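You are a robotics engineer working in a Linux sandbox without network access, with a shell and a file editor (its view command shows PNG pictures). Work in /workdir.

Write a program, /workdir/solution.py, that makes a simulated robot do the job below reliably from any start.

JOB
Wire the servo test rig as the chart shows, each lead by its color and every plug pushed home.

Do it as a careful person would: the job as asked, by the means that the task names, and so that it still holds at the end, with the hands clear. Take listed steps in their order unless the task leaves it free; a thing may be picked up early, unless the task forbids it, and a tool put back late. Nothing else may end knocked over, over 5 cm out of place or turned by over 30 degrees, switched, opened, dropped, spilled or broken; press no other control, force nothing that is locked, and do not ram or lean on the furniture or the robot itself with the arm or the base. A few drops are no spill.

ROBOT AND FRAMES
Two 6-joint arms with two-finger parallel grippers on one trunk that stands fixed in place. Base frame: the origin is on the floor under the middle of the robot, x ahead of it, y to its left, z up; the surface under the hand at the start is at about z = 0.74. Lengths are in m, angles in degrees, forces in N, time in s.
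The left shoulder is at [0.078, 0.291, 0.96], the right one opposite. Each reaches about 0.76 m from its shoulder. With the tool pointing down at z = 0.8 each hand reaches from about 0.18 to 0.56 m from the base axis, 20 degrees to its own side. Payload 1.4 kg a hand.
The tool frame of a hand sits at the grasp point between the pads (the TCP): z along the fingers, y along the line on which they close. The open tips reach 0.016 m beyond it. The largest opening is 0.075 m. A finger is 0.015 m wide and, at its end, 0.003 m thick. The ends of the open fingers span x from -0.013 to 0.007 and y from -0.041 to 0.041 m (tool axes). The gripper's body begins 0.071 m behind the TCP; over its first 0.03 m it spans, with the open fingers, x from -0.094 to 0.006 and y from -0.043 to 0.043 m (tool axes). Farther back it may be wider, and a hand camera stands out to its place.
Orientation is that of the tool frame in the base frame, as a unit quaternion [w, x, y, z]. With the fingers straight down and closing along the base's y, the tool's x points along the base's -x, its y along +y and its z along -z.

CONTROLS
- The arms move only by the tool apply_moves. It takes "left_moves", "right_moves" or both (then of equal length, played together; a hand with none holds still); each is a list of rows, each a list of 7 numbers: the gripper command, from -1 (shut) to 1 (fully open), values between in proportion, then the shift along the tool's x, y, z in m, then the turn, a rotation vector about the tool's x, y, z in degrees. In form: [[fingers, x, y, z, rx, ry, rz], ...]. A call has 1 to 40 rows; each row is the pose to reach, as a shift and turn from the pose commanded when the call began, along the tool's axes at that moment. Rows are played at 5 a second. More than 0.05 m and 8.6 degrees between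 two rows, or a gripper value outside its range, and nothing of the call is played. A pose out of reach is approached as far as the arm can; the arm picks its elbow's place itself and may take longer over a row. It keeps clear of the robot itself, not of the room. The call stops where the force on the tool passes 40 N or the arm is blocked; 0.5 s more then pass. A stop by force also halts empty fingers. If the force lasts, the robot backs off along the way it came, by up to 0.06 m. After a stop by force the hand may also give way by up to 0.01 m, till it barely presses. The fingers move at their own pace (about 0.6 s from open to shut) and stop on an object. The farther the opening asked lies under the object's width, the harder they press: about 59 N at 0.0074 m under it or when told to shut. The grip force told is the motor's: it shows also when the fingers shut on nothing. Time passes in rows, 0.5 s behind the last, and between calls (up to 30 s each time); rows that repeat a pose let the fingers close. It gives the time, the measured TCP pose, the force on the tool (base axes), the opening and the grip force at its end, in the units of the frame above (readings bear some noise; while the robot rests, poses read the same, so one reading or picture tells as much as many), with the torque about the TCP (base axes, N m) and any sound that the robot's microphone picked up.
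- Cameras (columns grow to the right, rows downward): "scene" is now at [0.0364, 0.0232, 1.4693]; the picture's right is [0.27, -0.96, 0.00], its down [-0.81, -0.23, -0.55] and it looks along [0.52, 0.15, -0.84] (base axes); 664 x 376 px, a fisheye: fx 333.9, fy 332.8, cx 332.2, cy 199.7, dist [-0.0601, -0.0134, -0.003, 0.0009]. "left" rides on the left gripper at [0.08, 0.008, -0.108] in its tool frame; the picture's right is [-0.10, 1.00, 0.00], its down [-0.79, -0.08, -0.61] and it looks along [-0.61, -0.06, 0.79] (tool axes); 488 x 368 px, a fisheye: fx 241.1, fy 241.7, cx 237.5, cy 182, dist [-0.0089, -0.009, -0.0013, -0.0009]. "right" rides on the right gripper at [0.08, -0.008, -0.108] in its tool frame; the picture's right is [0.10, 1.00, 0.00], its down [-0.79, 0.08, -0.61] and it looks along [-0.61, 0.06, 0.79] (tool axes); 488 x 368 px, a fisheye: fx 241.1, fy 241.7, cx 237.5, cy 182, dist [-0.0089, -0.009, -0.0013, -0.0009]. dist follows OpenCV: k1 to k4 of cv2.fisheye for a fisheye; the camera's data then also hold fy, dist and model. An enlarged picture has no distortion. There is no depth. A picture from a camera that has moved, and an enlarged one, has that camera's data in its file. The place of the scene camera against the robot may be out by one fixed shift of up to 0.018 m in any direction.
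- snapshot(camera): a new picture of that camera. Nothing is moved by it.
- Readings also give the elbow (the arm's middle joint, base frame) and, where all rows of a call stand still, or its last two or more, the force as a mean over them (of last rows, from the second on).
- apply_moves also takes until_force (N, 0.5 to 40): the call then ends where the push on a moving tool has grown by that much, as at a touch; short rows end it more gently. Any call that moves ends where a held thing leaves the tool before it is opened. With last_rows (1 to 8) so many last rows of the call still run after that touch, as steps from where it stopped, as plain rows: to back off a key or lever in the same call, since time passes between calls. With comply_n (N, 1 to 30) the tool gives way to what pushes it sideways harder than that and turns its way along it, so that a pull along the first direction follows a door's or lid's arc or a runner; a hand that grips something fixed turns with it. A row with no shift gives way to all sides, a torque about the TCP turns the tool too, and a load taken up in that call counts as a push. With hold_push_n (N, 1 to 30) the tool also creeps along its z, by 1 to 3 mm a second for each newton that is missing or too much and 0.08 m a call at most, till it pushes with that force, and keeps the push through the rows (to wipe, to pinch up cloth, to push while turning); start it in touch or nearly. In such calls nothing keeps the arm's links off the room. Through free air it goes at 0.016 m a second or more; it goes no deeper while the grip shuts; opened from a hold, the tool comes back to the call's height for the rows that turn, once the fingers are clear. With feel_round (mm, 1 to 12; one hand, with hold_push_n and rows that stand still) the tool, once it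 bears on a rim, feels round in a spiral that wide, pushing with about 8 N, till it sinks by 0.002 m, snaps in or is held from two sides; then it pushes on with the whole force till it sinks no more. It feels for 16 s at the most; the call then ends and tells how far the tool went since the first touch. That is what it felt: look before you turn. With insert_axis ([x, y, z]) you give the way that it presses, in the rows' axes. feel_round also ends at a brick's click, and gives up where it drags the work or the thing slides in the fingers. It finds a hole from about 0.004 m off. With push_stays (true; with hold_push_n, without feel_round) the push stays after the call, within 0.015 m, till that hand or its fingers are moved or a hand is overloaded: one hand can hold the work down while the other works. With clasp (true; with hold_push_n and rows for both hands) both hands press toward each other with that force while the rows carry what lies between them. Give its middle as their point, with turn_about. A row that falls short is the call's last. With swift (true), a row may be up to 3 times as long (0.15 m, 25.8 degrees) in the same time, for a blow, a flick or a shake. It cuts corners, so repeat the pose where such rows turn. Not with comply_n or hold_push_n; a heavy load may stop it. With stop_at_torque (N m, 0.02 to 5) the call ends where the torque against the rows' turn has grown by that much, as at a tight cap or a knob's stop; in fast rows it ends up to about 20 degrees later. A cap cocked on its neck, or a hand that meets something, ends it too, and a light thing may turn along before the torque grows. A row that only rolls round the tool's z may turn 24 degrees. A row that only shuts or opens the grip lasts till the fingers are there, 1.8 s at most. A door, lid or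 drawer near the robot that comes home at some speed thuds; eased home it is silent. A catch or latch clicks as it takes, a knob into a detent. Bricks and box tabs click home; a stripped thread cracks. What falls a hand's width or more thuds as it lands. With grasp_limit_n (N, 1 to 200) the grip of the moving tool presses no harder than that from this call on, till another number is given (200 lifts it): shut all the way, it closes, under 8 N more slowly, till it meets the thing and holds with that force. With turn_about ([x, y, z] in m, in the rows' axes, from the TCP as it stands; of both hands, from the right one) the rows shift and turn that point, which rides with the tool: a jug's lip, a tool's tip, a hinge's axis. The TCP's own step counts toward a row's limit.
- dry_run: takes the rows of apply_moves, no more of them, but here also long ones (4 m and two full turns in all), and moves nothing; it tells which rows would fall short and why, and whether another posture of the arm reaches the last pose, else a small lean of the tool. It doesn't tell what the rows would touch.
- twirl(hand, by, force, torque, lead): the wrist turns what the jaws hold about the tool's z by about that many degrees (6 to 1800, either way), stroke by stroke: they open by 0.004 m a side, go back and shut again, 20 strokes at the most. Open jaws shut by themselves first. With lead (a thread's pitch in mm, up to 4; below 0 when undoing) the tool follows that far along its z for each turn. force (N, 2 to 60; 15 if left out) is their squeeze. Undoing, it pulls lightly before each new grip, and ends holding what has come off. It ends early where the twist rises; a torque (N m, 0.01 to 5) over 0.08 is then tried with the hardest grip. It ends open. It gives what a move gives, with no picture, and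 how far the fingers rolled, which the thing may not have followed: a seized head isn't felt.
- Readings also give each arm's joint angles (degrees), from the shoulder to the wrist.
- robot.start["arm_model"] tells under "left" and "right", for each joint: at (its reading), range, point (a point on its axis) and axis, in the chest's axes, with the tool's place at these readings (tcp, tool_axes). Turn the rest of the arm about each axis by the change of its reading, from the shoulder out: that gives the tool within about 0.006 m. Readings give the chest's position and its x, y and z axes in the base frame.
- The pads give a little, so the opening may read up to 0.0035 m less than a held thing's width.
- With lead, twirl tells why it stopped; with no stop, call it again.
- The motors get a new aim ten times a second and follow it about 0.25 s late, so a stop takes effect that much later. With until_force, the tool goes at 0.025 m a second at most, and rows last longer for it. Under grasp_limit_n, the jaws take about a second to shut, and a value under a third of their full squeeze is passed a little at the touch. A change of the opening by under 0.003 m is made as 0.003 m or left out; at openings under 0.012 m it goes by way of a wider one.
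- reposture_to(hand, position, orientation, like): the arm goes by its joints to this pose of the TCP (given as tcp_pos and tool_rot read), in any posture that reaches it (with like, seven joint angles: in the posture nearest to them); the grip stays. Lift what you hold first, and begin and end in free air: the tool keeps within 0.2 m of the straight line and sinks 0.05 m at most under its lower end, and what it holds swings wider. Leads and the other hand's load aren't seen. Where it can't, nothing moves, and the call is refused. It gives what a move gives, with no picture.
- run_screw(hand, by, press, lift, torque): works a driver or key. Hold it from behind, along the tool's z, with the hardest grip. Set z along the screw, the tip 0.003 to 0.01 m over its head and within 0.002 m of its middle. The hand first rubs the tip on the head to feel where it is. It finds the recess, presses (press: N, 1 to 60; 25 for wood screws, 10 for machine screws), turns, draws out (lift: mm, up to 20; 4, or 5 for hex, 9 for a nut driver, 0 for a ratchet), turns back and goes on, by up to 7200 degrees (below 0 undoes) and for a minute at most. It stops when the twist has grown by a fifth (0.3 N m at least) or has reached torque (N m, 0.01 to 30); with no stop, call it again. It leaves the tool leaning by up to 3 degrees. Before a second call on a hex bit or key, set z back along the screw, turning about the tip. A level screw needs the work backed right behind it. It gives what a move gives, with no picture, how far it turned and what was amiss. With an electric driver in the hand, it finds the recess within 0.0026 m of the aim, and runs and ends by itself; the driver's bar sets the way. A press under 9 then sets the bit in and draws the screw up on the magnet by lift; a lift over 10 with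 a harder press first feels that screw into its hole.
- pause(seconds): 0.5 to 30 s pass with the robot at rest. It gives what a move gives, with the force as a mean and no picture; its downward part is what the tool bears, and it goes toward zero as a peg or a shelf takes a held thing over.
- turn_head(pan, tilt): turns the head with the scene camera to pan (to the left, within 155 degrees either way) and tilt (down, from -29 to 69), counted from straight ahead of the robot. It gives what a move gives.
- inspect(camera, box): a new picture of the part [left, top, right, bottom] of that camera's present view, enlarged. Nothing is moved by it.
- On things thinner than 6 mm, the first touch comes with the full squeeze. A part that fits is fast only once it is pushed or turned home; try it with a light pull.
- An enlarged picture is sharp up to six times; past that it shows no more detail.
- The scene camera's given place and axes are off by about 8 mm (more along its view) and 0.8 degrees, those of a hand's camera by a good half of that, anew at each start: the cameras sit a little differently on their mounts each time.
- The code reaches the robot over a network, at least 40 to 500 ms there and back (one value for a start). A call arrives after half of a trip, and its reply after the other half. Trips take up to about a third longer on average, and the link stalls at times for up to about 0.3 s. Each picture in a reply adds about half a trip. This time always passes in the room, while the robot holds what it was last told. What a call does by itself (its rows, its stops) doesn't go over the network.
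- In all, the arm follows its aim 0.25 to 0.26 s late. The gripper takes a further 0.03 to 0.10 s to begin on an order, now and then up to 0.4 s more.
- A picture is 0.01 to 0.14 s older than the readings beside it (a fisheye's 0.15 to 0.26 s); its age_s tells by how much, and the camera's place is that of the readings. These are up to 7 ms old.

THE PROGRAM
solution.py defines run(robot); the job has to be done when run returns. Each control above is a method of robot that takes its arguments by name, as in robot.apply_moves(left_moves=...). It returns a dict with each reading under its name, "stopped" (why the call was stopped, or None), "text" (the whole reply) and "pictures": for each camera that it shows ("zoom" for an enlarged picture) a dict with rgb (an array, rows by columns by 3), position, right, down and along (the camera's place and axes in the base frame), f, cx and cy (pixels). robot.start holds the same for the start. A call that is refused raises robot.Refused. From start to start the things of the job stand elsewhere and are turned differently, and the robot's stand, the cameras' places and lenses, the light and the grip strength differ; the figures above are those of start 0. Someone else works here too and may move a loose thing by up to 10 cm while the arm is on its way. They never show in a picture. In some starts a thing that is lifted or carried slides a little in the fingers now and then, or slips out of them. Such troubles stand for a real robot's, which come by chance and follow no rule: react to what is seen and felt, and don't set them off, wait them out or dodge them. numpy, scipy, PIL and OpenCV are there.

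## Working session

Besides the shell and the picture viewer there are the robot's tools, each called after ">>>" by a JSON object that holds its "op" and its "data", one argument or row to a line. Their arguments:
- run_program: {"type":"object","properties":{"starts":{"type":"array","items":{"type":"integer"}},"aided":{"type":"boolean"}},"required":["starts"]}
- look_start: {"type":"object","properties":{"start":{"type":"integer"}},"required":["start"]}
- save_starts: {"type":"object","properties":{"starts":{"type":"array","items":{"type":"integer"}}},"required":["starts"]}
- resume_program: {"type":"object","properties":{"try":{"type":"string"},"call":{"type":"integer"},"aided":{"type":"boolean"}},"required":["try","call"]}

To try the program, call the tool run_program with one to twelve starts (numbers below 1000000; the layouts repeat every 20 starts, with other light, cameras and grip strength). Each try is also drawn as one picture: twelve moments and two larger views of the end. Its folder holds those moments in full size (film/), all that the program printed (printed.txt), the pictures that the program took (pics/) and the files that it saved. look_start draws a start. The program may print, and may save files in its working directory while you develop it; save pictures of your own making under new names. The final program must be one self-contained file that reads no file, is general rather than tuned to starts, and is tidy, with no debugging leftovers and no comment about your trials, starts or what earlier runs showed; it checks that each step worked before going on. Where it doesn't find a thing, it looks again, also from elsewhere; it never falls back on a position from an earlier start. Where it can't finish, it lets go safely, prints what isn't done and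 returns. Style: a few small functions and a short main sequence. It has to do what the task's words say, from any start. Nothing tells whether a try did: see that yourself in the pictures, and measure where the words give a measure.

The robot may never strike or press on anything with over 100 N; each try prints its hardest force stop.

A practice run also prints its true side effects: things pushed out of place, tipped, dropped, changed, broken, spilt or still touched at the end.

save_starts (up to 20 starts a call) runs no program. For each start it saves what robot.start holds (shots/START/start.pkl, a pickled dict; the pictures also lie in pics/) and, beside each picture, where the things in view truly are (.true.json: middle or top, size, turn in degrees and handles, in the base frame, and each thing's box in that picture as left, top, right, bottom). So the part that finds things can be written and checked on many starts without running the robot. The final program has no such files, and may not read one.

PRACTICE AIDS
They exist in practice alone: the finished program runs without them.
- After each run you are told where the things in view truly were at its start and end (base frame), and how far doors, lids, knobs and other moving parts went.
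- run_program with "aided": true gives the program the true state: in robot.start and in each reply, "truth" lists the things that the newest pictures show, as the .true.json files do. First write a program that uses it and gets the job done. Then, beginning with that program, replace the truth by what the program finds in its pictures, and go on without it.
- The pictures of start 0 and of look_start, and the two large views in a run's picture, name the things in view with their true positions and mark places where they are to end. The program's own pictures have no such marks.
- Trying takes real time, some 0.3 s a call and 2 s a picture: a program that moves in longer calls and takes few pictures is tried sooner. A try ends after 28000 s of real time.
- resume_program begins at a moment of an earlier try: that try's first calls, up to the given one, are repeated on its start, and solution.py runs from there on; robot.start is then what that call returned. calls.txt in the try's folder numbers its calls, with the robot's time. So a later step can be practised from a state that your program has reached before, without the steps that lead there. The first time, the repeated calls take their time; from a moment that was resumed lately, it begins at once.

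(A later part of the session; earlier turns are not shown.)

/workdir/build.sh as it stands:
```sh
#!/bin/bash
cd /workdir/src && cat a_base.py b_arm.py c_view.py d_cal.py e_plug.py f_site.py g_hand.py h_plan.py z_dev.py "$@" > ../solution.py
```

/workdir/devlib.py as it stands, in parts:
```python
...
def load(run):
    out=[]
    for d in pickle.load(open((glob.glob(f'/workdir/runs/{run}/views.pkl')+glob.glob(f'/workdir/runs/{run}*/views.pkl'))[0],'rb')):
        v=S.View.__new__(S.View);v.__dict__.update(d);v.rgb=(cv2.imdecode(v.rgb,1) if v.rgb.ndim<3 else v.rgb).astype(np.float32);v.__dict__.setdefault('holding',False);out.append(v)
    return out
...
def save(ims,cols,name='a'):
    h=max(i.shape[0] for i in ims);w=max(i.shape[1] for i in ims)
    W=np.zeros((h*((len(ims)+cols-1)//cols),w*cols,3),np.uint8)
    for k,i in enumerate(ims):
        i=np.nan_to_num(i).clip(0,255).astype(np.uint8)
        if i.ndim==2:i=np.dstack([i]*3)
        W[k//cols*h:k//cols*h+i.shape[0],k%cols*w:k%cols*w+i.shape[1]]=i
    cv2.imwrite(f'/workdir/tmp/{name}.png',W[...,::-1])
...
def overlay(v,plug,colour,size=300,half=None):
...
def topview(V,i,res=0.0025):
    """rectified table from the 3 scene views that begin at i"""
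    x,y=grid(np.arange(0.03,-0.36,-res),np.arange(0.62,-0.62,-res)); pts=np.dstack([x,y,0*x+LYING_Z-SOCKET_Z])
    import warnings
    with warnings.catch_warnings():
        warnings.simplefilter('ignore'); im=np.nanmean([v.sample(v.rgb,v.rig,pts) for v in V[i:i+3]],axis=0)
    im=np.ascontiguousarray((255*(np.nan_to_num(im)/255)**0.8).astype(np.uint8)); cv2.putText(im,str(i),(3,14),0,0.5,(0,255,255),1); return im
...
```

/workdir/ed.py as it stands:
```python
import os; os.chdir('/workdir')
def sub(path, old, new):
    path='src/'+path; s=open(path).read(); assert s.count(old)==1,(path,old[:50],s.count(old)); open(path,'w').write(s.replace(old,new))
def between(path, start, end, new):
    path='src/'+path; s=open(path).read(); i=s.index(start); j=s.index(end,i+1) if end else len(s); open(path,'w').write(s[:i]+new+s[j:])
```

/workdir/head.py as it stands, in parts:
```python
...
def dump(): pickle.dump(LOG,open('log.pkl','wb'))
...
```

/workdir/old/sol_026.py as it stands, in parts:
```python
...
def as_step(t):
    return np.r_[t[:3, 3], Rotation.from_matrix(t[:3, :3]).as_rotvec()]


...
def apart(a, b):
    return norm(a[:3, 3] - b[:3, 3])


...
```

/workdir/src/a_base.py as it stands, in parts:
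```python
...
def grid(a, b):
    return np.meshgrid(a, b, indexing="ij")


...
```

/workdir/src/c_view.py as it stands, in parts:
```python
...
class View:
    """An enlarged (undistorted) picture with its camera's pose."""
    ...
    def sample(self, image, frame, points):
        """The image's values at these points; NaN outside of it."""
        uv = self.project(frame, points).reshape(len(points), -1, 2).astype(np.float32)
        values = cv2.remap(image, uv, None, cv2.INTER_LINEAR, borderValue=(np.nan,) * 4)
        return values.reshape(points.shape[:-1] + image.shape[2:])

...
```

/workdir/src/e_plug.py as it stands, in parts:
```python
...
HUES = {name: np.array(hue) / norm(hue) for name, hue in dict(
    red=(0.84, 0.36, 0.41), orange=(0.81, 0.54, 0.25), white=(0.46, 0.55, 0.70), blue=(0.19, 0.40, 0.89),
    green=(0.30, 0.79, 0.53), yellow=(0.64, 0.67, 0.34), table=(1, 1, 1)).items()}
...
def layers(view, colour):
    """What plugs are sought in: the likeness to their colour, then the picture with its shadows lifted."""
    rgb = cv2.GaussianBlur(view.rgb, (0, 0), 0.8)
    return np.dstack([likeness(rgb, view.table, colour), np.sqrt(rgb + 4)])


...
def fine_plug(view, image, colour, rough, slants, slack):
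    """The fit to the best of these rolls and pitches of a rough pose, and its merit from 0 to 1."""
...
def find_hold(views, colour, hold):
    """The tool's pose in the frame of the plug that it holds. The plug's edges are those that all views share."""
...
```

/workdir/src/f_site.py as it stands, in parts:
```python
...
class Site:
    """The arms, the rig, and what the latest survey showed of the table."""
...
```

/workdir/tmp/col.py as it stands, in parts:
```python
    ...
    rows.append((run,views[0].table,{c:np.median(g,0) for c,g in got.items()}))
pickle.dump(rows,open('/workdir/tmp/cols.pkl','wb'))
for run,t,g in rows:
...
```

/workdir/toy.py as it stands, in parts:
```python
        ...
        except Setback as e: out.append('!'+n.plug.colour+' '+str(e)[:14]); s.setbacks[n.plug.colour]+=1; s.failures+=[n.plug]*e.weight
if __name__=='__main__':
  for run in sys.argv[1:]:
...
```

```bash
cd /workdir && cat > tmp/col2.py <<'EOF'
# hue of plug tops in every hand view in which a plug was fitted, and in scene views
from devlib import *
import re,os
rows=[]
for d in sorted(glob.glob('/workdir/runs/02[36]_start*')):
    run=os.path.basename(d)
    try: V=pickle.load(open(d+'/views.pkl','rb'))
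    except Exception as e: continue
    for dd in V:
        if dd.get('kind') in ('chosen','hold'):
            v=View.__new__(View); v.__dict__.update(dd); v.rgb=cv2.imdecode(v.rgb,1).astype(np.float32)
            X,Y=grid(np.linspace(-0.01,0.01,9),np.linspace(-0.003,0.003,5))
            px=v.sample(v.rgb,v.plug,np.dstack([X,Y,0*X+0.007]))
            if np.isfinite(px).all(): rows.append((run,v.n,v.kind,v.colour,np.median(px.reshape(-1,3),0),v.table))
pickle.dump(rows,open('/workdir/tmp/cols2.pkl','wb'))
im=np.full((700,1400,3),40,np.uint8)
C=dict(red=(255,0,0),orange=(255,140,0),yellow=(255,255,0),white=(255,255,255),blue=(80,120,255),green=(0,220,0))
def uv(h): return int(350+(h[0]-h[1])*500),int(650-h[2]*650)
def put(k,rgb,t,c,r=2):
    h=(rgb+1)/t; h/=norm(h); u,v=uv(h); cv2.circle(im,(u+700*k,v),r+2*int(rgb.max()>240),C[c],1 if rgb.max()>240 else -1)
for run,n,kind,c,rgb,t in rows: put(int(kind=='hold'),rgb,t,c)
for run,t,g in pickle.load(open('/workdir/tmp/cols.pkl','rb')):
    for c in g: put(0,g[c],t,c,4)
for k in (0,1):
  for n,h in HUES.items():
    u,v=uv(h); cv2.drawMarker(im,(u+700*k,v),(255,0,255),0,18,2)
save([im],1)
for run,n,kind,c,rgb,t in rows:
    if '34' in run and kind=='chosen' and c in('orange','yellow','red'): print(n,c,rgb.round(),t.round())
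EOF
./py tmp/col2.py
```

```text
57 red [195.  54.  47.] [152. 125.  95.]
70 red [159.  43.  37.] [152. 125.  95.]
83 yellow [247. 211.  57.] [144. 114.  84.]
97 yellow [137. 106.  16.] [144. 114.  84.]
129 orange [55. 30. 17.] [152. 125.  95.]
136 orange [47. 27. 15.] [152. 125.  95.]
151 orange [233. 126.  32.] [152. 125.  95.]
160 orange [208. 108.  28.] [152. 125.  95.]
174 orange [238. 131.  35.] [152. 125.  95.]
188 orange [254. 153.  52.] [152. 125.  95.]
202 orange [254. 146.  44.] [152. 125.  95.]
216 orange [252. 140.  43.] [152. 125.  95.]
230 orange [238. 134.  44.] [152. 125.  95.]
245 orange [244. 138.  44.] [152. 125.  95.]
261 orange [245. 137.  41.] [152. 125.  95.]
275 orange [237. 133.  41.] [152. 125.  95.]
284 orange [245. 129.  36.] [152. 125.  95.]
314 yellow [135.  77.  38.] [144. 114.  84.]
321 yellow [217. 175.  25.] [144. 114.  84.]
335 yellow [170.  92.  38.] [144. 114.  84.]
341 yellow [211. 167.  24.] [144. 114.  84.]
355 yellow [173.  92.  37.] [144. 114.  84.]
362 yellow [208. 165.  24.] [144. 114.  84.]
376 yellow [159.  84.  35.] [144. 114.  84.]
382 yellow [200. 160.  21.] [144. 114.  84.]
426 yellow [176. 140.  18.] [144. 114.  84.]
433 yellow [80. 71. 51.] [144. 114.  84.]
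```

View /workdir/tmp/a.png

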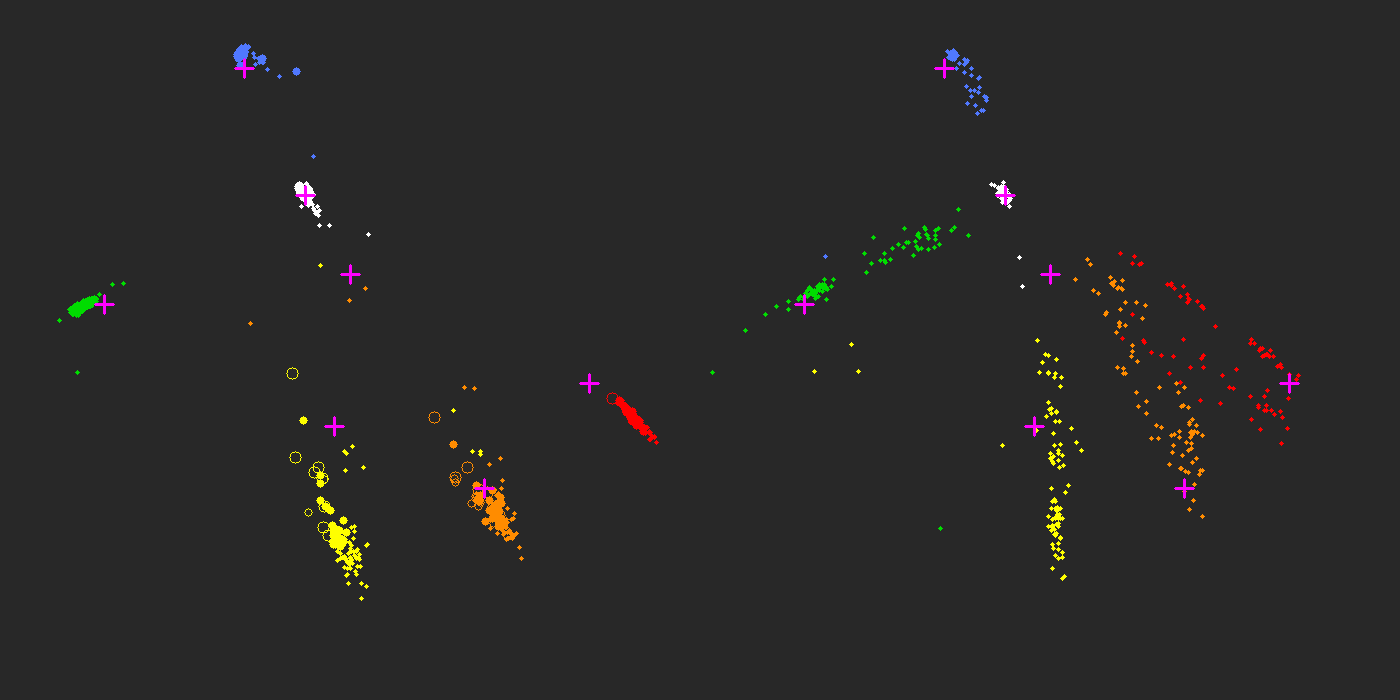

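```bash
cd /workdir && cat > tmp/e2.py <<'EOF'
from ed import *
between('e_plug.py','HUES = ','def layers','''HUES = dict(red=(0.84, 0.36, 0.41), orange=(0.81, 0.54, 0.25), white=(0.46, 0.55, 0.70), blue=(0.19, 0.40, 0.89),
            green=(0.30, 0.79, 0.53), yellow=(0.64, 0.67, 0.34), table=(1, 1, 1))
WASHED = dict(orange=(0.70, 0.585, 0.41), yellow=(0.54, 0.69, 0.48))        # as they show in glaring light


def likeness(rgb, table, colour):
    """From 0 to 1, how much each pixel has a lead's colour; colours are taken against the table's."""
    def off_from(hue):
        return norm(relative / level[..., None] - hue / norm(hue), axis=-1)

    relative = (rgb + 1) / table
    level = norm(relative, axis=-1)
    off = {name: off_from(hue) for name, hue in HUES.items()}
    off |= {name: np.minimum(off[name], off_from(hue) + np.maximum(2 - level, 0)) for name, hue in WASHED.items()}
    margin = np.min([off[name] for name in off if name != colour], axis=0) - off[colour]
    dimmest = 1.1 if colour == "white" else 0.2
    return np.float32(np.clip(0.5 + margin / 0.12, 0, 1) * np.clip(2 * level / dimmest - 1.5, 0, 1))


''')
EOF
./py tmp/e2.py && ./build.sh && cat > tmp/surv.py <<'EOF'
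from devlib import *
import re,copy
def survey(run,i,gain=1):
    V=pickle.load(open(f'/workdir/runs/{run}/views.pkl','rb')); views=[]
    for dd in V[i:i+3]:
        v=View.__new__(View); v.__dict__.update(dd); v.rgb=cv2.imdecode(v.rgb,1).astype(np.float32)
        if gain!=1:
            x=v.rgb*gain; over=np.maximum(x.max(2,keepdims=True)-250,0); v.rgb=np.clip(x+over*0.8*(255-x)/150,0,255).astype(np.float32); v.table=v.table*gain
        views.append(v)
    s=Site.__new__(Site); s.arms=[]; s.wired=set(); s.rig=views[0].rig
    out=[]; S.dev_print=lambda *a:out.append(' '.join(map(str,a[1:])).replace('seats ','').replace(', ',' '))
    s.survey(views); return s,out,views
if __name__=='__main__':
    for a in sys.argv[1:]:
        run,i,g=a.split(':'); s,out,views=survey(run,int(i),float(g)); print(a,'seated',sorted(s.seated)); print('  '+'\n  '.join(o for o in out if o.startswith(('orange','yellow','white'))))
EOF
export OMP_NUM_THREADS=1 OPENBLAS_NUM_THREADS=1; (./py tmp/surv.py 026_start34:11:1 026_start34:199:1 026_start34:289:1 026_start34:11:1.1 026_start34:199:1.1 > tmp/t1.txt 2>&1 & ./py tmp/surv.py 026_start20:11:1 026_start37:11:1 023_start18:11:1 020_start7:11:1 026_start26:11:1.15 > tmp/t2.txt 2>&1; wait); cat tmp/t1.txt tmp/t2.txt
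```

```text
026_start34:11:1 seated []
  orange [(0.26 -13) (0.18 1)] [(0.98 -117 -71 21) (0.98 -94 -136 17)]
  white [(0.22 -7) (0.32 2)] [(0.89 -92 -379 6) (0.82 -97 -311 6)]
  yellow [(0.18 2) (0.18 2)] [(0.92 -114 104 -28) (0.91 -147 45 -28)]
026_start34:199:1 seated [0, 1, 2, 8, 9, 10]
  orange [(0.93 -3) (0.19 1)] [(0.97 -122 99 -39)]
  white [(0.22 -7) (0.32 2)] [(0.89 -92 -492 -9) (0.89 -93 -416 2)]
  yellow [(0.75 -3) (0.7 -5)] [(0.61 -8 -280 6)]
026_start34:289:1 seated [0, 1, 8, 9, 10]
  orange [(0.22 -13) (0.18 1)] [(0.97 -140 53 -36) (0.96 -95 215 9)]
  white [(0.22 -7) (0.32 2)] [(0.9 -92 -492 -9) (0.89 -93 -416 -2)]
  yellow [(0.75 -5) (0.7 -5)] [(0.61 -8 -280 6)]
026_start34:11:1.1 seated []
  orange [(0.26 -13) (0.18 1)] [(0.95 -94 -135 21) (0.93 -117 -72 21)]
  white [(0.22 -7) (0.32 2)] [(0.89 -92 -379 6) (0.82 -97 -311 6)]
  yellow [(0.18 2) (0.19 2)] [(0.92 -114 104 -28) (0.92 -147 45 -28)]
026_start34:199:1.1 seated [0, 1, 2, 8, 9, 10]
  orange [(0.85 -3) (0.19 1)] [(0.8 -122 99 -39)]
  white [(0.23 -7) (0.33 2)] [(0.9 -92 -492 -9) (0.89 -93 -416 2)]
  yellow [(0.74 -1) (0.7 -5)] [(0.62 -8 -354 6)]
026_start20:11:1 seated []
  orange [(0.19 -12) (0.17 2)] [(0.98 -53 -37 3) (0.97 -50 -106 -1)]
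  white [(0.25 -6) (0.28 2)] [(0.93 -101 -345 -1) (0.91 -100 -277 -1)]
  yellow [(0.19 2) (0.18 2)] [(0.82 -116 44 29) (0.82 -149 103 29)]
026_start37:11:1 seated []
  orange [(0.17 2) (0.18 -14)] [(0.99 -139 -41 22) (0.98 -123 -105 18)]
  white [(0.23 -6) (0.31 2)] [(0.97 -131 -392 -16) (0.95 -114 -326 -16)]
  yellow [(0.18 2) (0.17 2)] [(0.82 -55 83 -20) (0.8 -76 18 -20)]
023_start18:11:1 seated []
  orange [(0.2 -13) (0.19 1)] [(0.98 -91 -41 -10) (0.98 -79 -99 -3)]
  white [(0.27 -7) (0.34 2)] [(0.98 -70 -408 -10) (0.98 -56 -341 -10)]
  yellow [(0.2 2) (0.19 2)] [(0.83 -105 80 23) (0.82 -94 20 31)]
Traceback (most recent call last):
  File "/workdir/tmp/surv.py", line 15, in <module>
    run,i,g=a.split(':'); s,out,views=survey(run,int(i),float(g)); print(a,'seated',sorted(s.seated)); print('  '+'\n  '.join(o for o in out if o.startswith(('orange','yellow','white'))))
                                      ~~~~~~^^^^^^^^^^^^^^^^^^^^^
  File "/workdir/tmp/surv.py", line 12, in survey
    s.survey(views); return s,out,views
    ~~~~~~~~^^^^^^^
  File "/workdir/solution.py", line 811, in survey
    images = [(view, layers(view, colour)) for view in views]
                     ~~~~~~^^^^^^^^^^^^^^
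  File "/workdir/solution.py", line 561, in layers
    return np.dstack([likeness(rgb, view.table, colour), np.sqrt(rgb + 4)])
                      ~~~~~~~~^^^^^^^^^^^^^^^^^^^^^^^^^
  File "/workdir/solution.py", line 549, in likeness
    relative = (rgb + 1) / table
               ~~~~~~~~~~^~~~~~~
TypeError: unsupported operand type(s) for /: 'float' and 'NoneType'
```

```bash
cd /workdir && grep -m2 "yellow seats" runs/026_start20/log.txt; for s in 20 22 26 28 33 37 38 39 52; do grep "yellow seats" runs/026_start$s/log.txt | tail -1; done; ./py -c "
from devlib import *
ims=[]
for run,i in (('026_start34',201),('026_start20',12),('026_start37',12)):
    V=load(run); v=V[i]
    l=layers(v,'yellow')[...,0]; ys,xs=np.nonzero(cv2.blur(l,(9,9))*(np.arange(664)[:,None]>(150 if i<100 else 0))>0.8); cy,cx=int(np.median(ys)),int(np.median(xs))
    sl=np.s_[max(cy-70,0):cy+70,max(cx-70,0):cx+70]
    for im in (v.rgb[sl],255*l[sl],255*layers(v,'orange')[...,0][sl]): ims.append(cv2.resize(im,(330,330),interpolation=cv2.INTER_NEAREST))
save(ims,3)
"
```

```text
   yellow seats [(0.19, 2), (0.17, 2)] [(0.82, -116, 44, 29), (0.82, -149, 103, 29)]
   yellow seats [(0.18, 2), (0.17, 2)] [(0.83, -115, 44, 29), (0.82, -149, 103, 29)]
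   yellow seats [(0.74, 0), (0.74, 0)] []
   yellow seats [(0.78, 0), (0.72, -1)] []
   yellow seats [(0.82, -1), (0.76, 0)] []
   yellow seats [(0.83, -1), (0.79, -1)] [(0.63, -8, -276, -1), (0.61, -8, -349, 3)]
   yellow seats [(0.72, 0), (0.67, 0)] []
   yellow seats [(0.79, 0), (0.75, 0)] [(0.63, -8, -278, 3), (0.61, -8, -351, 3)]
   yellow seats [(0.8, 0), (0.78, 0)] [(0.61, -8, -276, 1)]
   yellow seats [(0.81, 0), (0.76, 0)] []
   yellow seats [(0.8, -1), (0.75, 0)] [(0.63, -8, -276, -1), (0.63, -8, -349, 3)]
```

View /workdir/tmp/a.png

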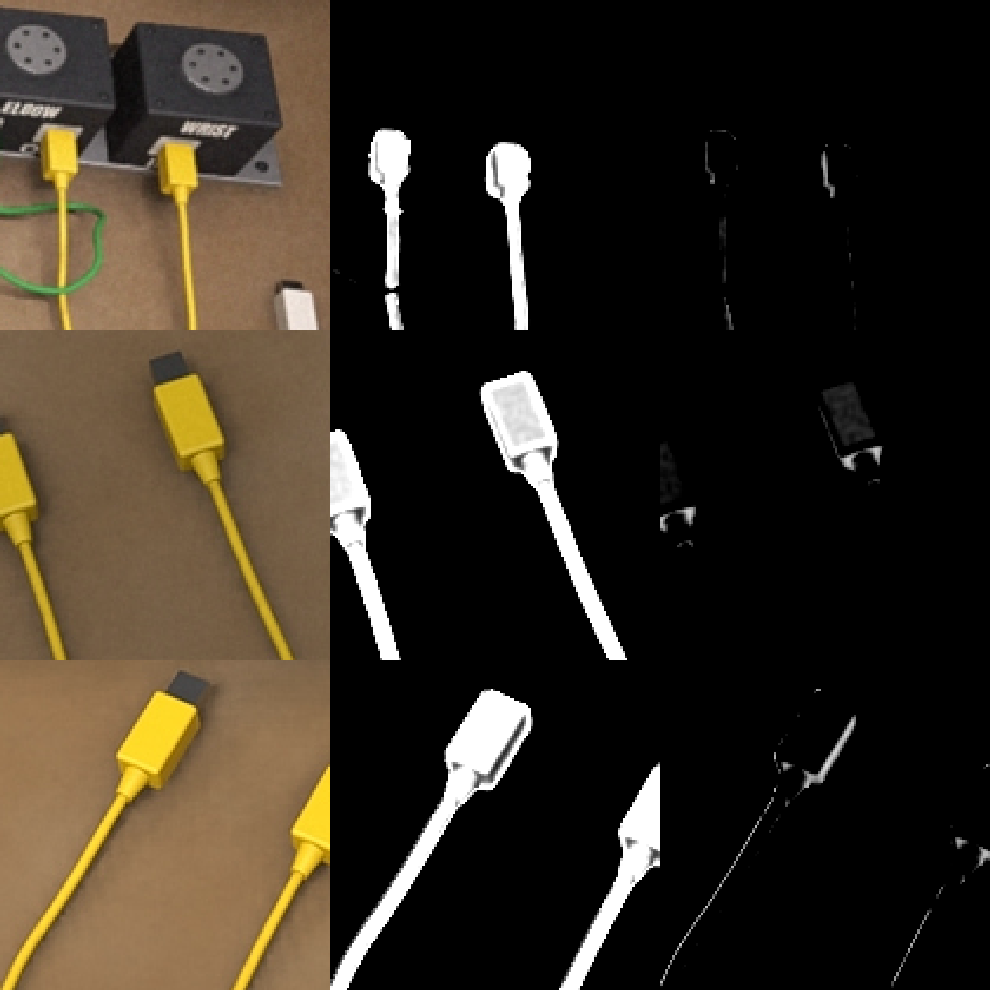

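```bash
cd /workdir && cat > tmp/e2.py <<'EOF'
from ed import *
between('e_plug.py','HUES = ','def layers','''# How things show against the table's colour; the last two shades are those of glaring light.
SHADES = [("table", (1, 1, 1), 0), ("red", (0.84, 0.36, 0.41), 0), ("white", (0.46, 0.55, 0.70), 0),
          ("blue", (0.19, 0.40, 0.89), 0), ("green", (0.30, 0.79, 0.53), 0),
          ("orange", (0.81, 0.54, 0.25), 0), ("orange", (0.85, 0.50, 0.13), 0),
          ("yellow", (0.64, 0.67, 0.34), 0), ("yellow", (0.73, 0.67, 0.12), 0),
          ("orange", (0.70, 0.585, 0.41), 2), ("yellow", (0.54, 0.69, 0.48), 2)]


def likeness(rgb, table, colour):
    """From 0 to 1, how much each pixel has a lead's colour."""
    relative = (rgb + 1) / table
    level = norm(relative, axis=-1)
    off = np.array([norm(relative / level[..., None] - hue / norm(hue), axis=-1) + np.maximum(least - level, 0)
                    for _, hue, least in SHADES])
    own = np.array([name == colour for name, _, _ in SHADES])
    margin = off[~own].min(0) - off[own].min(0)
    dimmest = 1.1 if colour == "white" else 0.2
    return np.float32(np.clip(0.5 + margin / 0.12, 0, 1) * np.clip(2 * level / dimmest - 1.5, 0, 1))


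''')
EOF
./py tmp/e2.py && ./build.sh; cat > tmp/reg.py <<'EOF'
from devlib import *
import importlib.util,os
spec=importlib.util.spec_from_file_location('old','/workdir/old/sol_026.py'); O=importlib.util.module_from_spec(spec); spec.loader.exec_module(O)
for M in (O,S): M.dev_print=M.dev_plug=lambda *a:None
for run in sys.argv[1:]:
    V=load(run); out=[]
    for i,v in enumerate(V):
        if getattr(v,'colour','') not in ('yellow','orange','red'): continue
        if v.kind=='hold' and getattr(V[i-1],'kind','')=='hold' and getattr(V[i+1],'kind','')!='hold':
            h=inv(v.plug)@v.tool; a,b=[as_step(M.find_hold(V[i-1:i+1],v.colour,h)@inv(h))*U for M in (O,S)]
            if abs(a-b).max()>0.3: out.append('hold%d %s %s'%(i,v.colour[0],(b-a)[[0,2,4]].round(1)))
        if v.kind=='chosen':
            r=[]
            for M in (O,S):
                im=M.layers(v,v.colour); r.append(M.fine_plug(v,im,v.colour,v.plug,[(0,0)],0.02))
            out.append('%s%d %.2f>%.2f d%.1f'%(v.colour[0],i,r[0][0],r[1][0],apart(r[0][1],r[1][1])*1000))
    print(run,'; '.join(out),flush=True)
EOF
export OMP_NUM_THREADS=1 OPENBLAS_NUM_THREADS=1; (./py tmp/surv.py 026_start34:199:1 026_start34:199:1.1 026_start20:11:1 026_start37:11:1 026_start26:11:1.15 > tmp/t1.txt 2>&1 & ./py tmp/reg.py 026_start20 026_start22 026_start33 026_start37 026_start52 026_start28 > tmp/t2.txt 2>&1; wait); cat tmp/t1.txt tmp/t2.txt
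```

```text
026_start34:199:1 seated [0, 1, 2, 8, 9, 10, 11]
  orange [(0.96 -3) (0.19 1)] [(0.97 -122 99 -39)]
  white [(0.22 -7) (0.32 2)] [(0.89 -92 -492 -9) (0.89 -93 -416 2)]
  yellow [(0.76 -3) (0.73 -5)] [(0.63 -8 -354 6) (0.61 -8 -280 6)]
026_start34:199:1.1 seated [0, 1, 2, 8, 9, 10]
  orange [(0.87 -3) (0.19 1)] [(0.8 -122 99 -39)]
  white [(0.23 -7) (0.33 2)] [(0.9 -92 -492 -9) (0.89 -93 -416 2)]
  yellow [(0.76 -3) (0.73 -1)] [(0.63 -8 -354 6)]
026_start20:11:1 seated []
  orange [(0.16 -10) (0.17 2)] [(0.98 -53 -37 3) (0.97 -50 -106 -1)]
  white [(0.25 -6) (0.28 2)] [(0.93 -101 -345 -1) (0.91 -100 -277 -1)]
  yellow [(0.19 2) (0.18 2)] [(0.87 -117 43 29) (0.86 -149 103 29)]
026_start37:11:1 seated []
  orange [(0.17 2) (0.18 -14)] [(0.99 -139 -41 22) (0.98 -123 -105 18)]
  white [(0.23 -6) (0.31 2)] [(0.97 -131 -392 -16) (0.95 -114 -326 -16)]
  yellow [(0.18 2) (0.17 2)] [(0.89 -55 83 -20) (0.88 -76 19 -20)]
026_start26:11:1.15 seated []
  orange [(0.17 0) (0.18 2)] [(0.98 -102 -29 -26) (0.98 -134 -90 -30)]
  white [(0.26 -7) (0.33 2)] [(0.93 -180 -339 -15) (0.87 -165 -274 -15)]
  yellow [(0.2 2) (0.19 2)] [(0.87 -105 117 -8) (0.85 -113 50 -8)]
026_start20 r69 0.96>0.96 d0.2; r83 0.92>0.92 d0.0; y96 0.83>0.87 d0.1; y112 0.77>0.84 d0.3; o126 0.95>0.95 d0.0; o146 0.91>0.91 d0.0
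026_start22 r59 0.92>0.92 d0.0; r72 0.95>0.95 d0.0; y85 0.84>0.94 d0.1; y94 0.80>0.91 d0.1; y107 0.80>0.90 d0.9; o120 0.95>0.95 d0.0; o134 0.90>0.90 d0.0
026_start33 r38 0.97>0.97 d0.0; r44 0.94>0.94 d0.0; r57 0.91>0.91 d0.0; y98 0.87>0.94 d0.1; y111 0.83>0.94 d0.4; o126 0.95>0.95 d0.0; o140 0.93>0.93 d0.0
026_start37 r119 0.94>0.94 d0.0; r133 0.95>0.95 d0.0; y174 0.86>0.97 d0.0; y195 0.84>0.94 d0.0; o209 0.78>0.83 d1.9; o218 0.97>0.97 d0.0; o224 0.97>0.97 d0.0; o237 0.96>0.96 d0.0
026_start52 r88 0.95>0.95 d0.0; r101 0.93>0.93 d0.0; y114 0.90>0.96 d0.1; y120 0.84>0.96 d0.0; y135 0.82>0.90 d0.5; o149 0.95>0.95 d0.0; o163 0.96>0.96 d0.0
026_start28 r75 0.96>0.96 d0.0; r89 0.90>0.90 d0.0; y103 0.64>0.86 d11.5; y110 0.74>0.87 d1.0; y114 0.92>0.97 d0.0; y121 0.83>0.93 d0.1; y139 0.85>0.90 d0.2; o153 0.96>0.96 d0.0; o167 0.92>0.92 d0.0
```

```bash
cd /workdir && st() { awk -v v=$2 '/^STEP/{p=($5==v)} p' runs/026_start$1/log.txt | grep -vE "seats|find0|rig fit" | cut -c1-150; }; st 20 43; st 20 207; st 22 150; st 26 209; st 38 88; st 52 17; st 52 31; st 37 206
```

```text
STEP t 303.7 view 43 wired [8]
WIRE green [ -82. -263.] -> 9 right bearing 15 0
   chosen #46 green score 0.92 share 0.00 [ 441.72 -219.54  742.37] [ 0.95 -7.97] -29.8
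   pick miss 0 [ 5.11 -0.36  2.9  -0.38  0.52 -5.42]
   pick miss 1 [ 8.27 -1.14  3.89 -1.3   2.77 -7.28]
   pick miss 4 [ 0.42 -0.54  5.59 -0.4  -0.48 -2.48]
   pick miss 8 [ 3.98  1.45  4.97  0.19 -2.35 -0.69]
SETBACK green the fingers do not get round the green plug
STEP t 1315.1 view 207 wired [0, 1, 2, 3, 4, 5, 6, 8, 9, 10, 11]
WIRE blue [ -98. -137.] -> 7 right bearing 27 0
   chosen #210 blue score 0.90 share 0.00 [424.5  -91.43 745.77] [ 2.94 -1.38] -33.8
   pick miss 0 [-9.1  -7.17  8.65  0.28  1.28 -0.4 ]
   pick miss 3 [ 3.37 -1.93  0.73 -0.17  0.04 -1.12]
   pick miss 4 [ 3.83 -4.6   0.3  -0.18 -0.38 -2.87]
   pick miss 5 [ 9.    1.23 -2.06  0.25 -3.7   5.62]
   pick miss 8 [-1.92 -2.64 -2.66 -0.12 -0.05 -4.52]
SETBACK blue the fingers do not get round the blue plug
STEP t 1054.2 view 150 wired [0, 1, 2, 4, 8, 9, 10, 11]
WIRE blue [ -98. -101.] -> 7 right bearing 27 0
   chosen #153 blue score 0.90 share 0.00 [420.3  -53.95 747.72] [ 1.23 -0.61] 2.8
   pick miss 0 [-10.46   2.38   0.11   0.16  -0.58   1.05]
   pick miss 4 [-2.99 -1.41 -2.41 -0.12  0.27 -0.25]
   pick miss 8 [-3.65 -2.25 -2.3  -0.26  1.4   0.68]
   pick miss 11 [-3.84 -2.25 -1.81 -0.1  -0.13  0.2 ]
SETBACK blue the fingers do not get round the blue plug
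STEP t 1391.7 view 209 wired [0, 1, 2, 4, 6, 7, 8, 9, 10, 11]
TRANSFER white [ -89. -476.] -> [-155.   60.] 0 right 0 -0.06
   chosen #212 white score 0.83 share 0.00 [ 433.4  -383.1   747.78] [-0.02 -0.35] 33.4
   pick miss 0 [ 1.76 -8.51  9.88 -0.53  2.37 -0.48]
   pick miss 4 [-0.65 -9.59 11.72 -0.75 -4.7  -0.63]
   pick miss 8 [-2.92 -7.82  7.83 -2.    0.27  0.37]
SETBACK white the fingers do not get round the white plug
STEP t 562.3 view 88 wired [0, 1, 8, 9]
WIRE yellow [-94.  20.] -> 11 right bearing 14 0.06
   chosen #91 yellow score 0.71 share 0.00 [422.67 179.57 743.65] [ 1.75 -5.18] 28.0
   pick miss 0 [-6.01 -9.96 19.1  -0.36  1.02 -6.46]
   pick miss 4 [11.12  0.01  4.4   0.06 -2.01  4.5 ]
   pick miss 8 [10.72 -5.63  2.83 -1.23 -0.78 -6.23]
SETBACK yellow the fingers do not get round the yellow plug
STEP t 146.5 view 17 wired []
TRANSFER white [ -62. -299.] -> [ -95. -420.] -1 right 0 0
   chosen #20 white score 0.86 share 0.00 [ 398.04 -152.63  746.8 ] [ 0.34 -0.19] 19.2
   pick miss 0 [-1.86  1.44 11.22  0.11 -0.43  0.16]
   pick miss 4 [18.92  5.56  6.9   0.52 -4.53  2.32]
   pick miss 8 [2.13 2.57 9.21 0.45 1.22 0.95]
SETBACK white the fingers do not get round the white plug
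STEP t 259.9 view 31 wired []
TRANSFER white [ -58. -303.] -> [ -95. -420.] -1 right 0 0
   chosen #34 white score 0.97 share 0.00 [ 403.18 -158.46  746.69] [ 0.19 -0.39] 13.6
   pick miss 0 [ 3.25  0.61 10.23  0.42 -1.42  0.76]
   pick miss 4 [ 1.38 -0.39 10.57  0.08 -0.84 -0.32]
   pick miss 8 [ 6.68  2.28 10.33  0.91 -1.63 -0.12]
SETBACK white the fingers do not get round the white plug
STEP t 1396.3 view 206 wired [0, 1, 6, 7, 8, 9, 10, 11]
TRANSFER orange [-118. -224.] -> [-95. 220.] -1 left 1 -0.12
   chosen #209 orange score 0.77 share 0.00 [ 348.4  -133.35  748.74] [-0.45  0.23] 1.5
   pick miss 0 [11.11  1.62  3.53 -0.91 -1.87 -0.42]
   pick miss 4 [ 6.87 -5.22 -2.27 -0.03  0.61  2.34]
   pick miss 8 [ 4.81 -6.85 -1.84  0.3   0.03 -1.08]
   pick miss 9 [ 0.97 -8.24 -2.15  0.25 -0.16 -1.44]
   pick miss 10 [ 0.49 -8.24 -2.08  0.09 -0.11 -2.21]
SETBACK orange the fingers do not get round the orange plug
```

```bash
cd /workdir && cat > tmp/pk.py <<'EOF'
from devlib import *
ims=[]
for a in sys.argv[1:]:
    run,first,n=a.split(':'); V=load(run)
    row=[]
    for i in range(int(first),int(first)+int(n)):
        v=V[i]; im=overlay(v,v.plug,v.colour,260).copy(); cv2.putText(im,run[-2:]+':'+str(i),(3,14),0,0.5,(0,255,255),1); row.append(im)
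    ims+=row+[0*row[0]]*(6-len(row))
save(ims,6)
EOF
./py tmp/pk.py 026_start20:46:5 026_start20:210:6 026_start22:153:5 026_start26:212:4 026_start38:91:4 026_start52:34:4 026_start37:209:6
```

```text
(no output)
```

View /workdir/tmp/a.png

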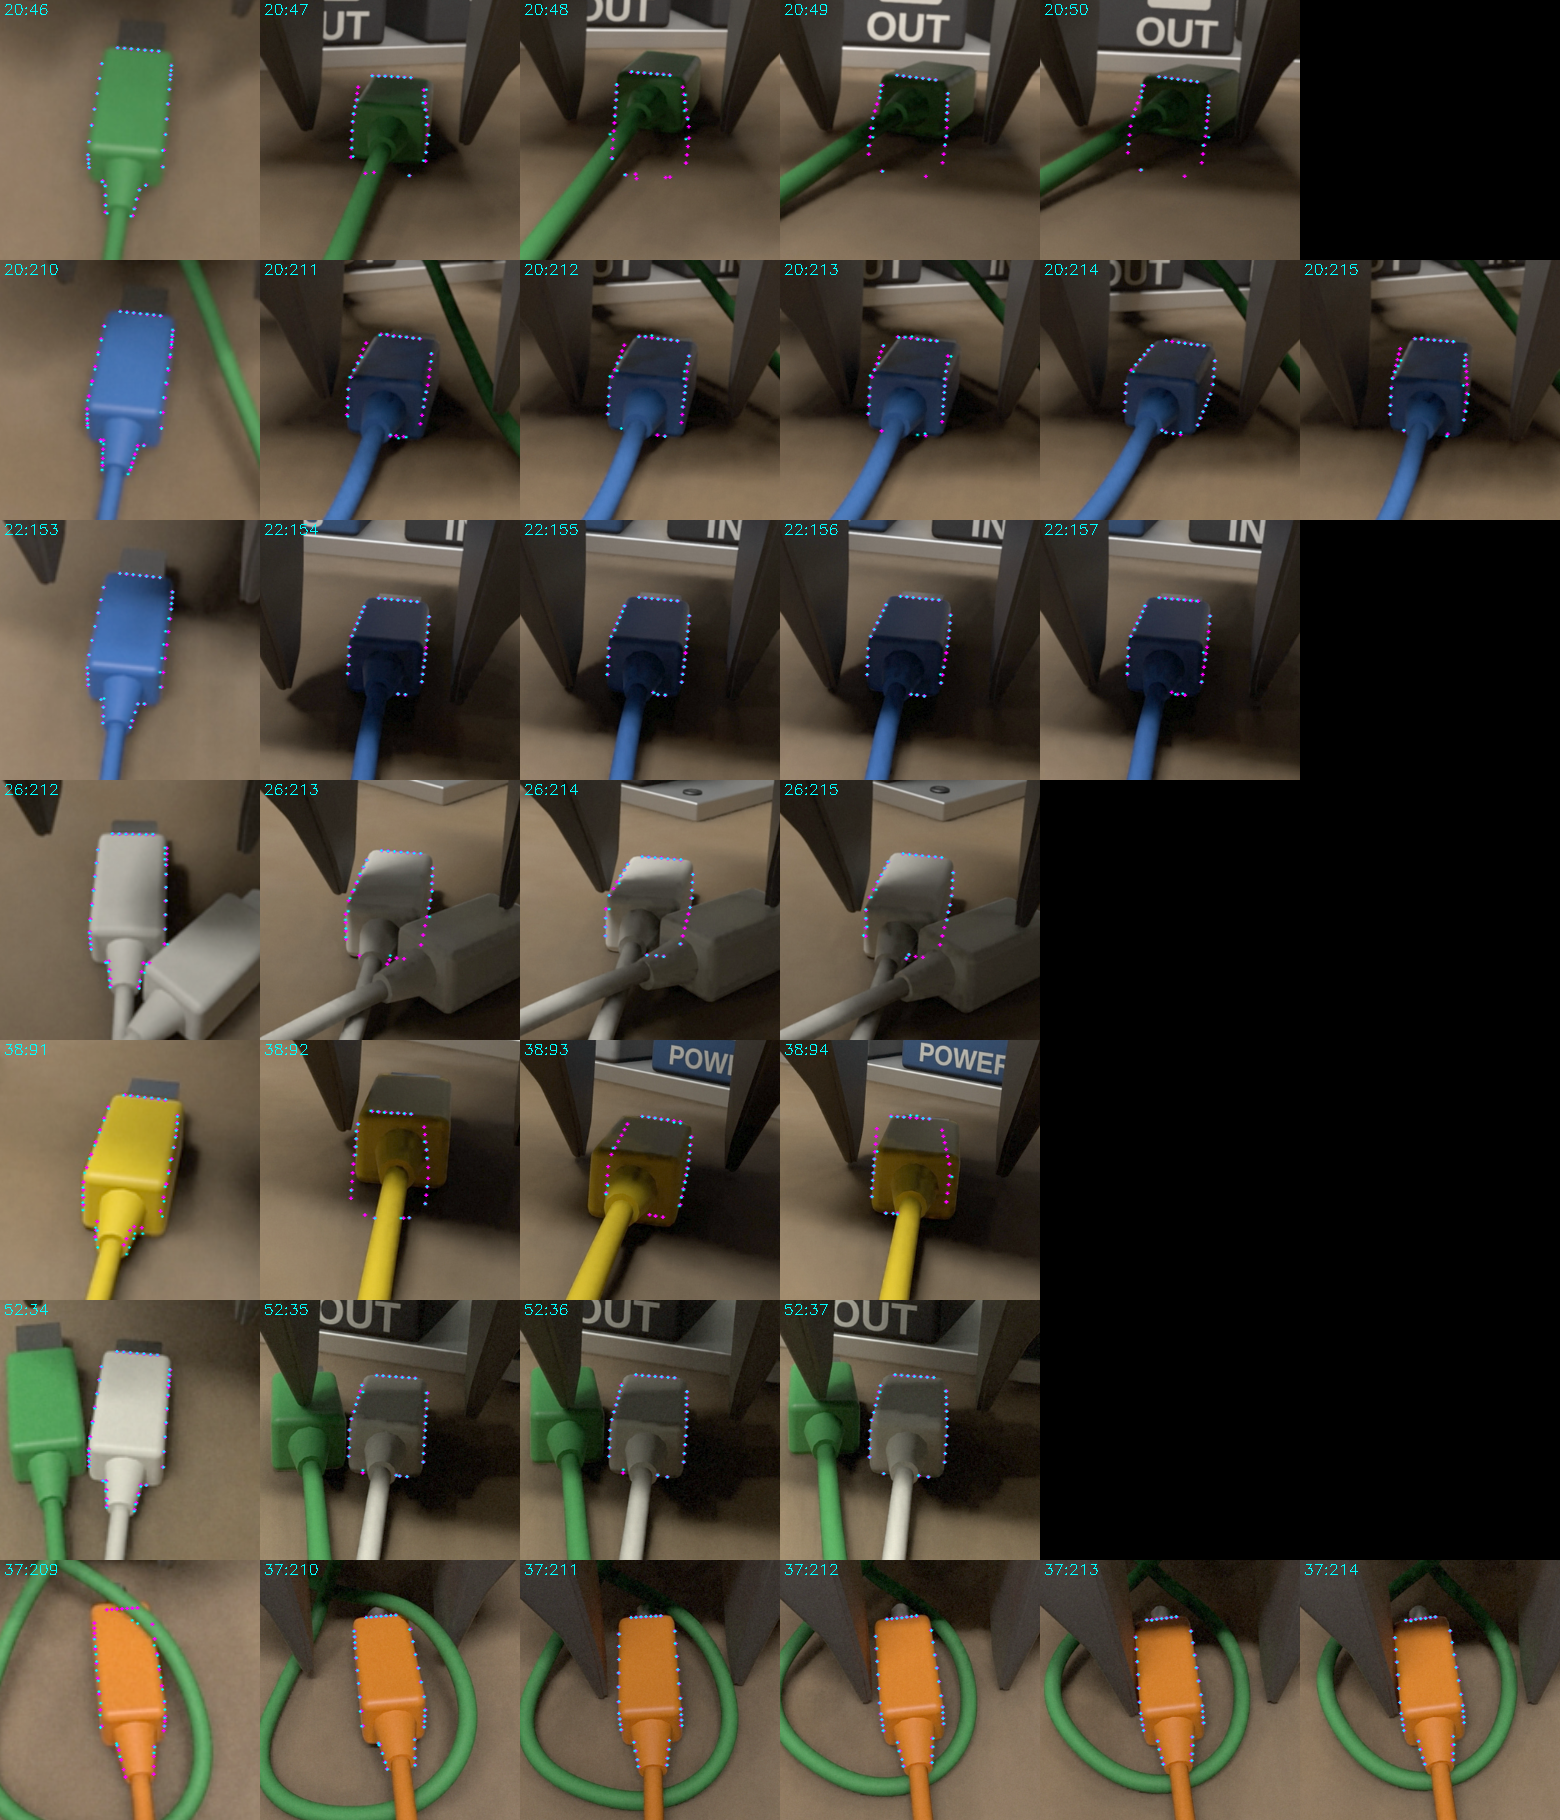

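```bash
cd /workdir && st() { awk -v v=$2 '/^STEP/{p=($5==v)} p' runs/026_start$1/log.txt | grep -vE "seats|find0|rig fit|pick miss|^STEP" | cut -c1-170; }; st 22 82; st 37 42; st 37 55; st 39 89; st 28 100; st 34 126; st 34 148; st 34 281; st 34 289; st 34 292; st 34 295; st 34 298; st 26 50
```

```text
WIRE yellow [-94.  44.] -> 11 right bearing 0 0.09
   chosen #85 yellow score 0.81 share 0.00 [426.32  91.95 751.25] [ 2.16 -0.56] -31.7
   width 0.0161
   LAND right [ -95.  -342.5] aside 90 heading -1
   hold #89 yellow score 3.20 share 4.60 [ 380.65 -304.34  802.33] [-0.06 27.23] -0.8
   hold #90 yellow score 3.20 share 4.60 [ 405.18 -304.49  802.59] [-0.03 33.31] -0.8
   hold [ 8.2   0.   -4.72  0.   -4.71  0.  ] 0.0161
   laid [ 407.36 -310.15  748.35]
SETBACK yellow the yellow plug has slid in the fingers
WIRE green [-104. -250.] -> 8 right bearing 31 0.16
   chosen #45 green score 0.63 share 0.00 [ 356.76 -153.79  747.39] [-0.16 -0.39] 12.0
   width 0.0163
   truth [ 368. -152.  747.] 14.0 90 believed [ 356.86 -155.78  746.65]
   LAND right [ -95.  -161.5] aside 160 heading -1
   hold #50 green score -0.80 share 0.90 [327.95 -65.07 798.54] [-0.11 26.93] 20.8
   hold #51 green score -0.80 share 0.90 [352.44 -66.14 798.82] [ 0.   32.54] 19.5
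   hold [ 0.68  0.   -0.67  0.   -4.65  0.  ] 0.0159
   truth [361. -62. 797.] 21.0 65 believed [352.84 -66.   798.55]
   line [-0.27  0.16 -0.52 -0.61  0.14 -0.06] hit [3.3  8.71]
   swung to [-0.2   3.3   8.71]
   tip [-12.07  -0.07  -2.16]
   FELT right green [-12.07  -0.07  -2.16]
   laid [395.68 -70.03 748.39]
SETBACK green the green plug does not meet the plate
WIRE green [ -66. -166.] -> 8 right bearing 31 -0.12
   chosen #58 green score 0.66 share 0.00 [398.25 -69.56 746.82] [-0.15 -0.81] 3.4
   width 0.0166
   truth [408. -66. 747.] 8.0 90 believed [397.82 -70.24 747.86]
   LAND right [ -95.  -161.5] aside -120 heading -1
   hold #70 green score -8.40 share 0.90 [325.6  -65.96 793.24] [-0.5  48.68] 20.3
   hold #71 green score -8.40 share 0.90 [349.53 -67.   793.38] [-0.11 54.6 ] 19.4
   hold [ -2.08   0.     4.41   0.   -26.46   0.  ] 0.0166
   truth [361. -62. 796.] 21.0 64 believed [349.8  -66.9  792.97]
   laid [349.53 -67.   793.38]
SETBACK green the green plug has slid in the fingers
WIRE yellow [-119.   10.] -> 11 right bearing 6 0.06
   chosen #92 yellow score 0.84 share 0.00 [395.65 105.86 750.02] [ 0.99 -7.3 ] -11.8
   width 0.0158
   LAND right [ -95.  -342.5] aside 60 heading -1
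   hold #96 yellow score 4.00 share 2.90 [ 372.62 -254.85  799.53] [-0.18 20.  ] 3.9
   hold #97 yellow score 4.00 share 2.90 [ 396.44 -256.94  796.89] [-0.09 26.11] 3.5
   hold [ 4.26  0.   -1.96  0.    2.32  0.  ] 0.0158
   line [ 1.15 -0.87  0.1  -0.03  0.59  0.2 ] hit [-7.2   2.35]
   swung to [-0.09 -7.2   2.35]
   tip [-8.57 -7.21 -1.37]
   FELT right yellow [-8.57 -7.21 -1.37]
   laid [ 439.61 -263.84  749.48]
SETBACK yellow the yellow plug does not meet the plate
WIRE yellow [-141.   19.] -> 11 right bearing 13 0.06
   chosen #103 yellow score 0.63 share 0.00 [376.07 168.05 747.91] [ 2.37 -2.53] -4.0
SETBACK yellow out of reach
WIRE orange [ -95. -134.] -> 2 left bearing -8 0.2
   chosen #129 orange score 0.89 share 0.00 [ 441.22 -125.08  753.08] [0.28 0.18] 12.0
SETBACK orange out of reach
PRESS orange 2 left
   chosen #151 orange score 0.92 share 0.00 [505.29 239.38 776.16] [-0.81  0.06] 2.4
   tip [10.74  0.44 -0.79]
   !! left 961.6 ['heard: pop']
   LAND left [-95.  223.5] aside 90 heading 2
   hold #155 orange score 4.30 share 0.10 [387.33 232.96 799.  ] [ 0.14 11.22] -5.8
   hold #156 orange score 4.30 share 0.10 [409.37 232.35 798.  ] [ 0.05 17.43] -5.6
   hold [-0.86  0.   -2.21  0.   10.99  0.  ] 0.0129
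   truth [410. 217. 797.] -7.0 74 believed [408.42 232.44 798.3 ]
   laid [410.69 232.25 746.85]
SETBACK orange the orange plug has slid in the fingers
WIRE orange [-108.  223.] -> 2 left bearing -8 -0.2
   chosen #284 orange score 0.90 share 0.00 [415.21 233.83 746.4 ] [0.14 0.26] -0.2
   width 0.0129
   truth [413. 220. 750.] -2.0 80 believed [410.88 234.79 747.25]
   LAND left [-95.  223.5] aside -200 heading 2
   hold #287 orange score -6.80 share 4.60 [387.32 232.14 793.02] [ 0.22 50.43] -5.8
   hold #288 orange score -6.80 share 4.60 [408.55 234.47 793.02] [ 0.07 56.63] -5.4
   hold [ -4.2    0.     1.48   0.   -28.22   0.  ] 0.0129
   truth [411. 219. 796.] -7.0 51 believed [408.   234.52 793.86]
   laid [408.55 234.47 793.02]
SETBACK orange the orange plug has slid in the fingers
SHAKE orange [-140.33   47.92] -> [-140.  -20.] left
   pinched 0.0129 [ 0.81 -3.68  7.01]
SETBACK orange the orange cable is not in the fingers
SHAKE orange [-144.73   42.73] -> [-140.  -20.] left
   pinched 0.0129 [ 1.87 -2.24  6.99]
SETBACK orange the orange cable is not in the fingers
SHAKE orange [-89.41 210.59] -> [-140.  -40.] left
   pinched 0.0 [ 4.37  1.4  19.11]
SETBACK orange the orange cable is not in the fingers
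SHAKE orange [-251.09  185.45] -> [-140.  -20.] left
   !! left 1905.8 ["left hand out of reach, approached as far as the arm can: row 7 (row 7: the arm would meet the robot's body; short by 0.004 m and 0.0 degrees)"]
SETBACK orange out of reach
WIRE green [ -43. -161.] -> 9 right bearing 21 0
   chosen #53 green score 0.90 share 0.00 [479.94 -63.76 749.76] [-0.06 -0.88] 57.5
   !! right 406.2 ['heard: pop']
   width 0.0027
   truth [495. -55. 749.] 34.0 83 believed [482.1  -60.28 747.59]
   !! right 407.5 ['heard: snap']
SETBACK green the green plug does not sit right in the fingers
```

```bash
cd /workdir && cat > tmp/pk.py <<'EOF'
from devlib import *
ims=[]
for a in sys.argv[1:]:
    run,ids=a.split(':'); V=load(run)
    for i in map(int,ids.split(',')):
        v=V[i]
        if hasattr(v,'plug'): im=overlay(v,v.plug,v.colour,300,half=v.rgb.shape[0]/2.2).copy()
        else: im=cv2.resize(topview(V,i,0.0012)[:, :],None,fx=1,fy=1); k=int(np.clip((0.62-inv(v.rig)[1]@V[i+3].plug[:,3])/0.0012-150,0,730)); im=im[:300,k:k+300].copy()
        cv2.putText(im,run[-2:]+':'+str(i),(3,30),0,0.5,(0,255,255),1); ims.append(im)
save(ims,5)
EOF
./py tmp/pk.py 026_start37:42,45,51,53,54,55,58,70,71,72 026_start39:89,92,97,99,100 026_start26:50,53,54,55,56 2>&1 | tail -3
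```

```text
    else: im=cv2.resize(topview(V,i,0.0012)[:, :],None,fx=1,fy=1); k=int(np.clip((0.62-inv(v.rig)[1]@V[i+3].plug[:,3])/0.0012-150,0,730)); im=im[:300,k:k+300].copy()
                                                                                                     ^^^^^^^^^^^
AttributeError: 'View' object has no attribute 'plug'
```

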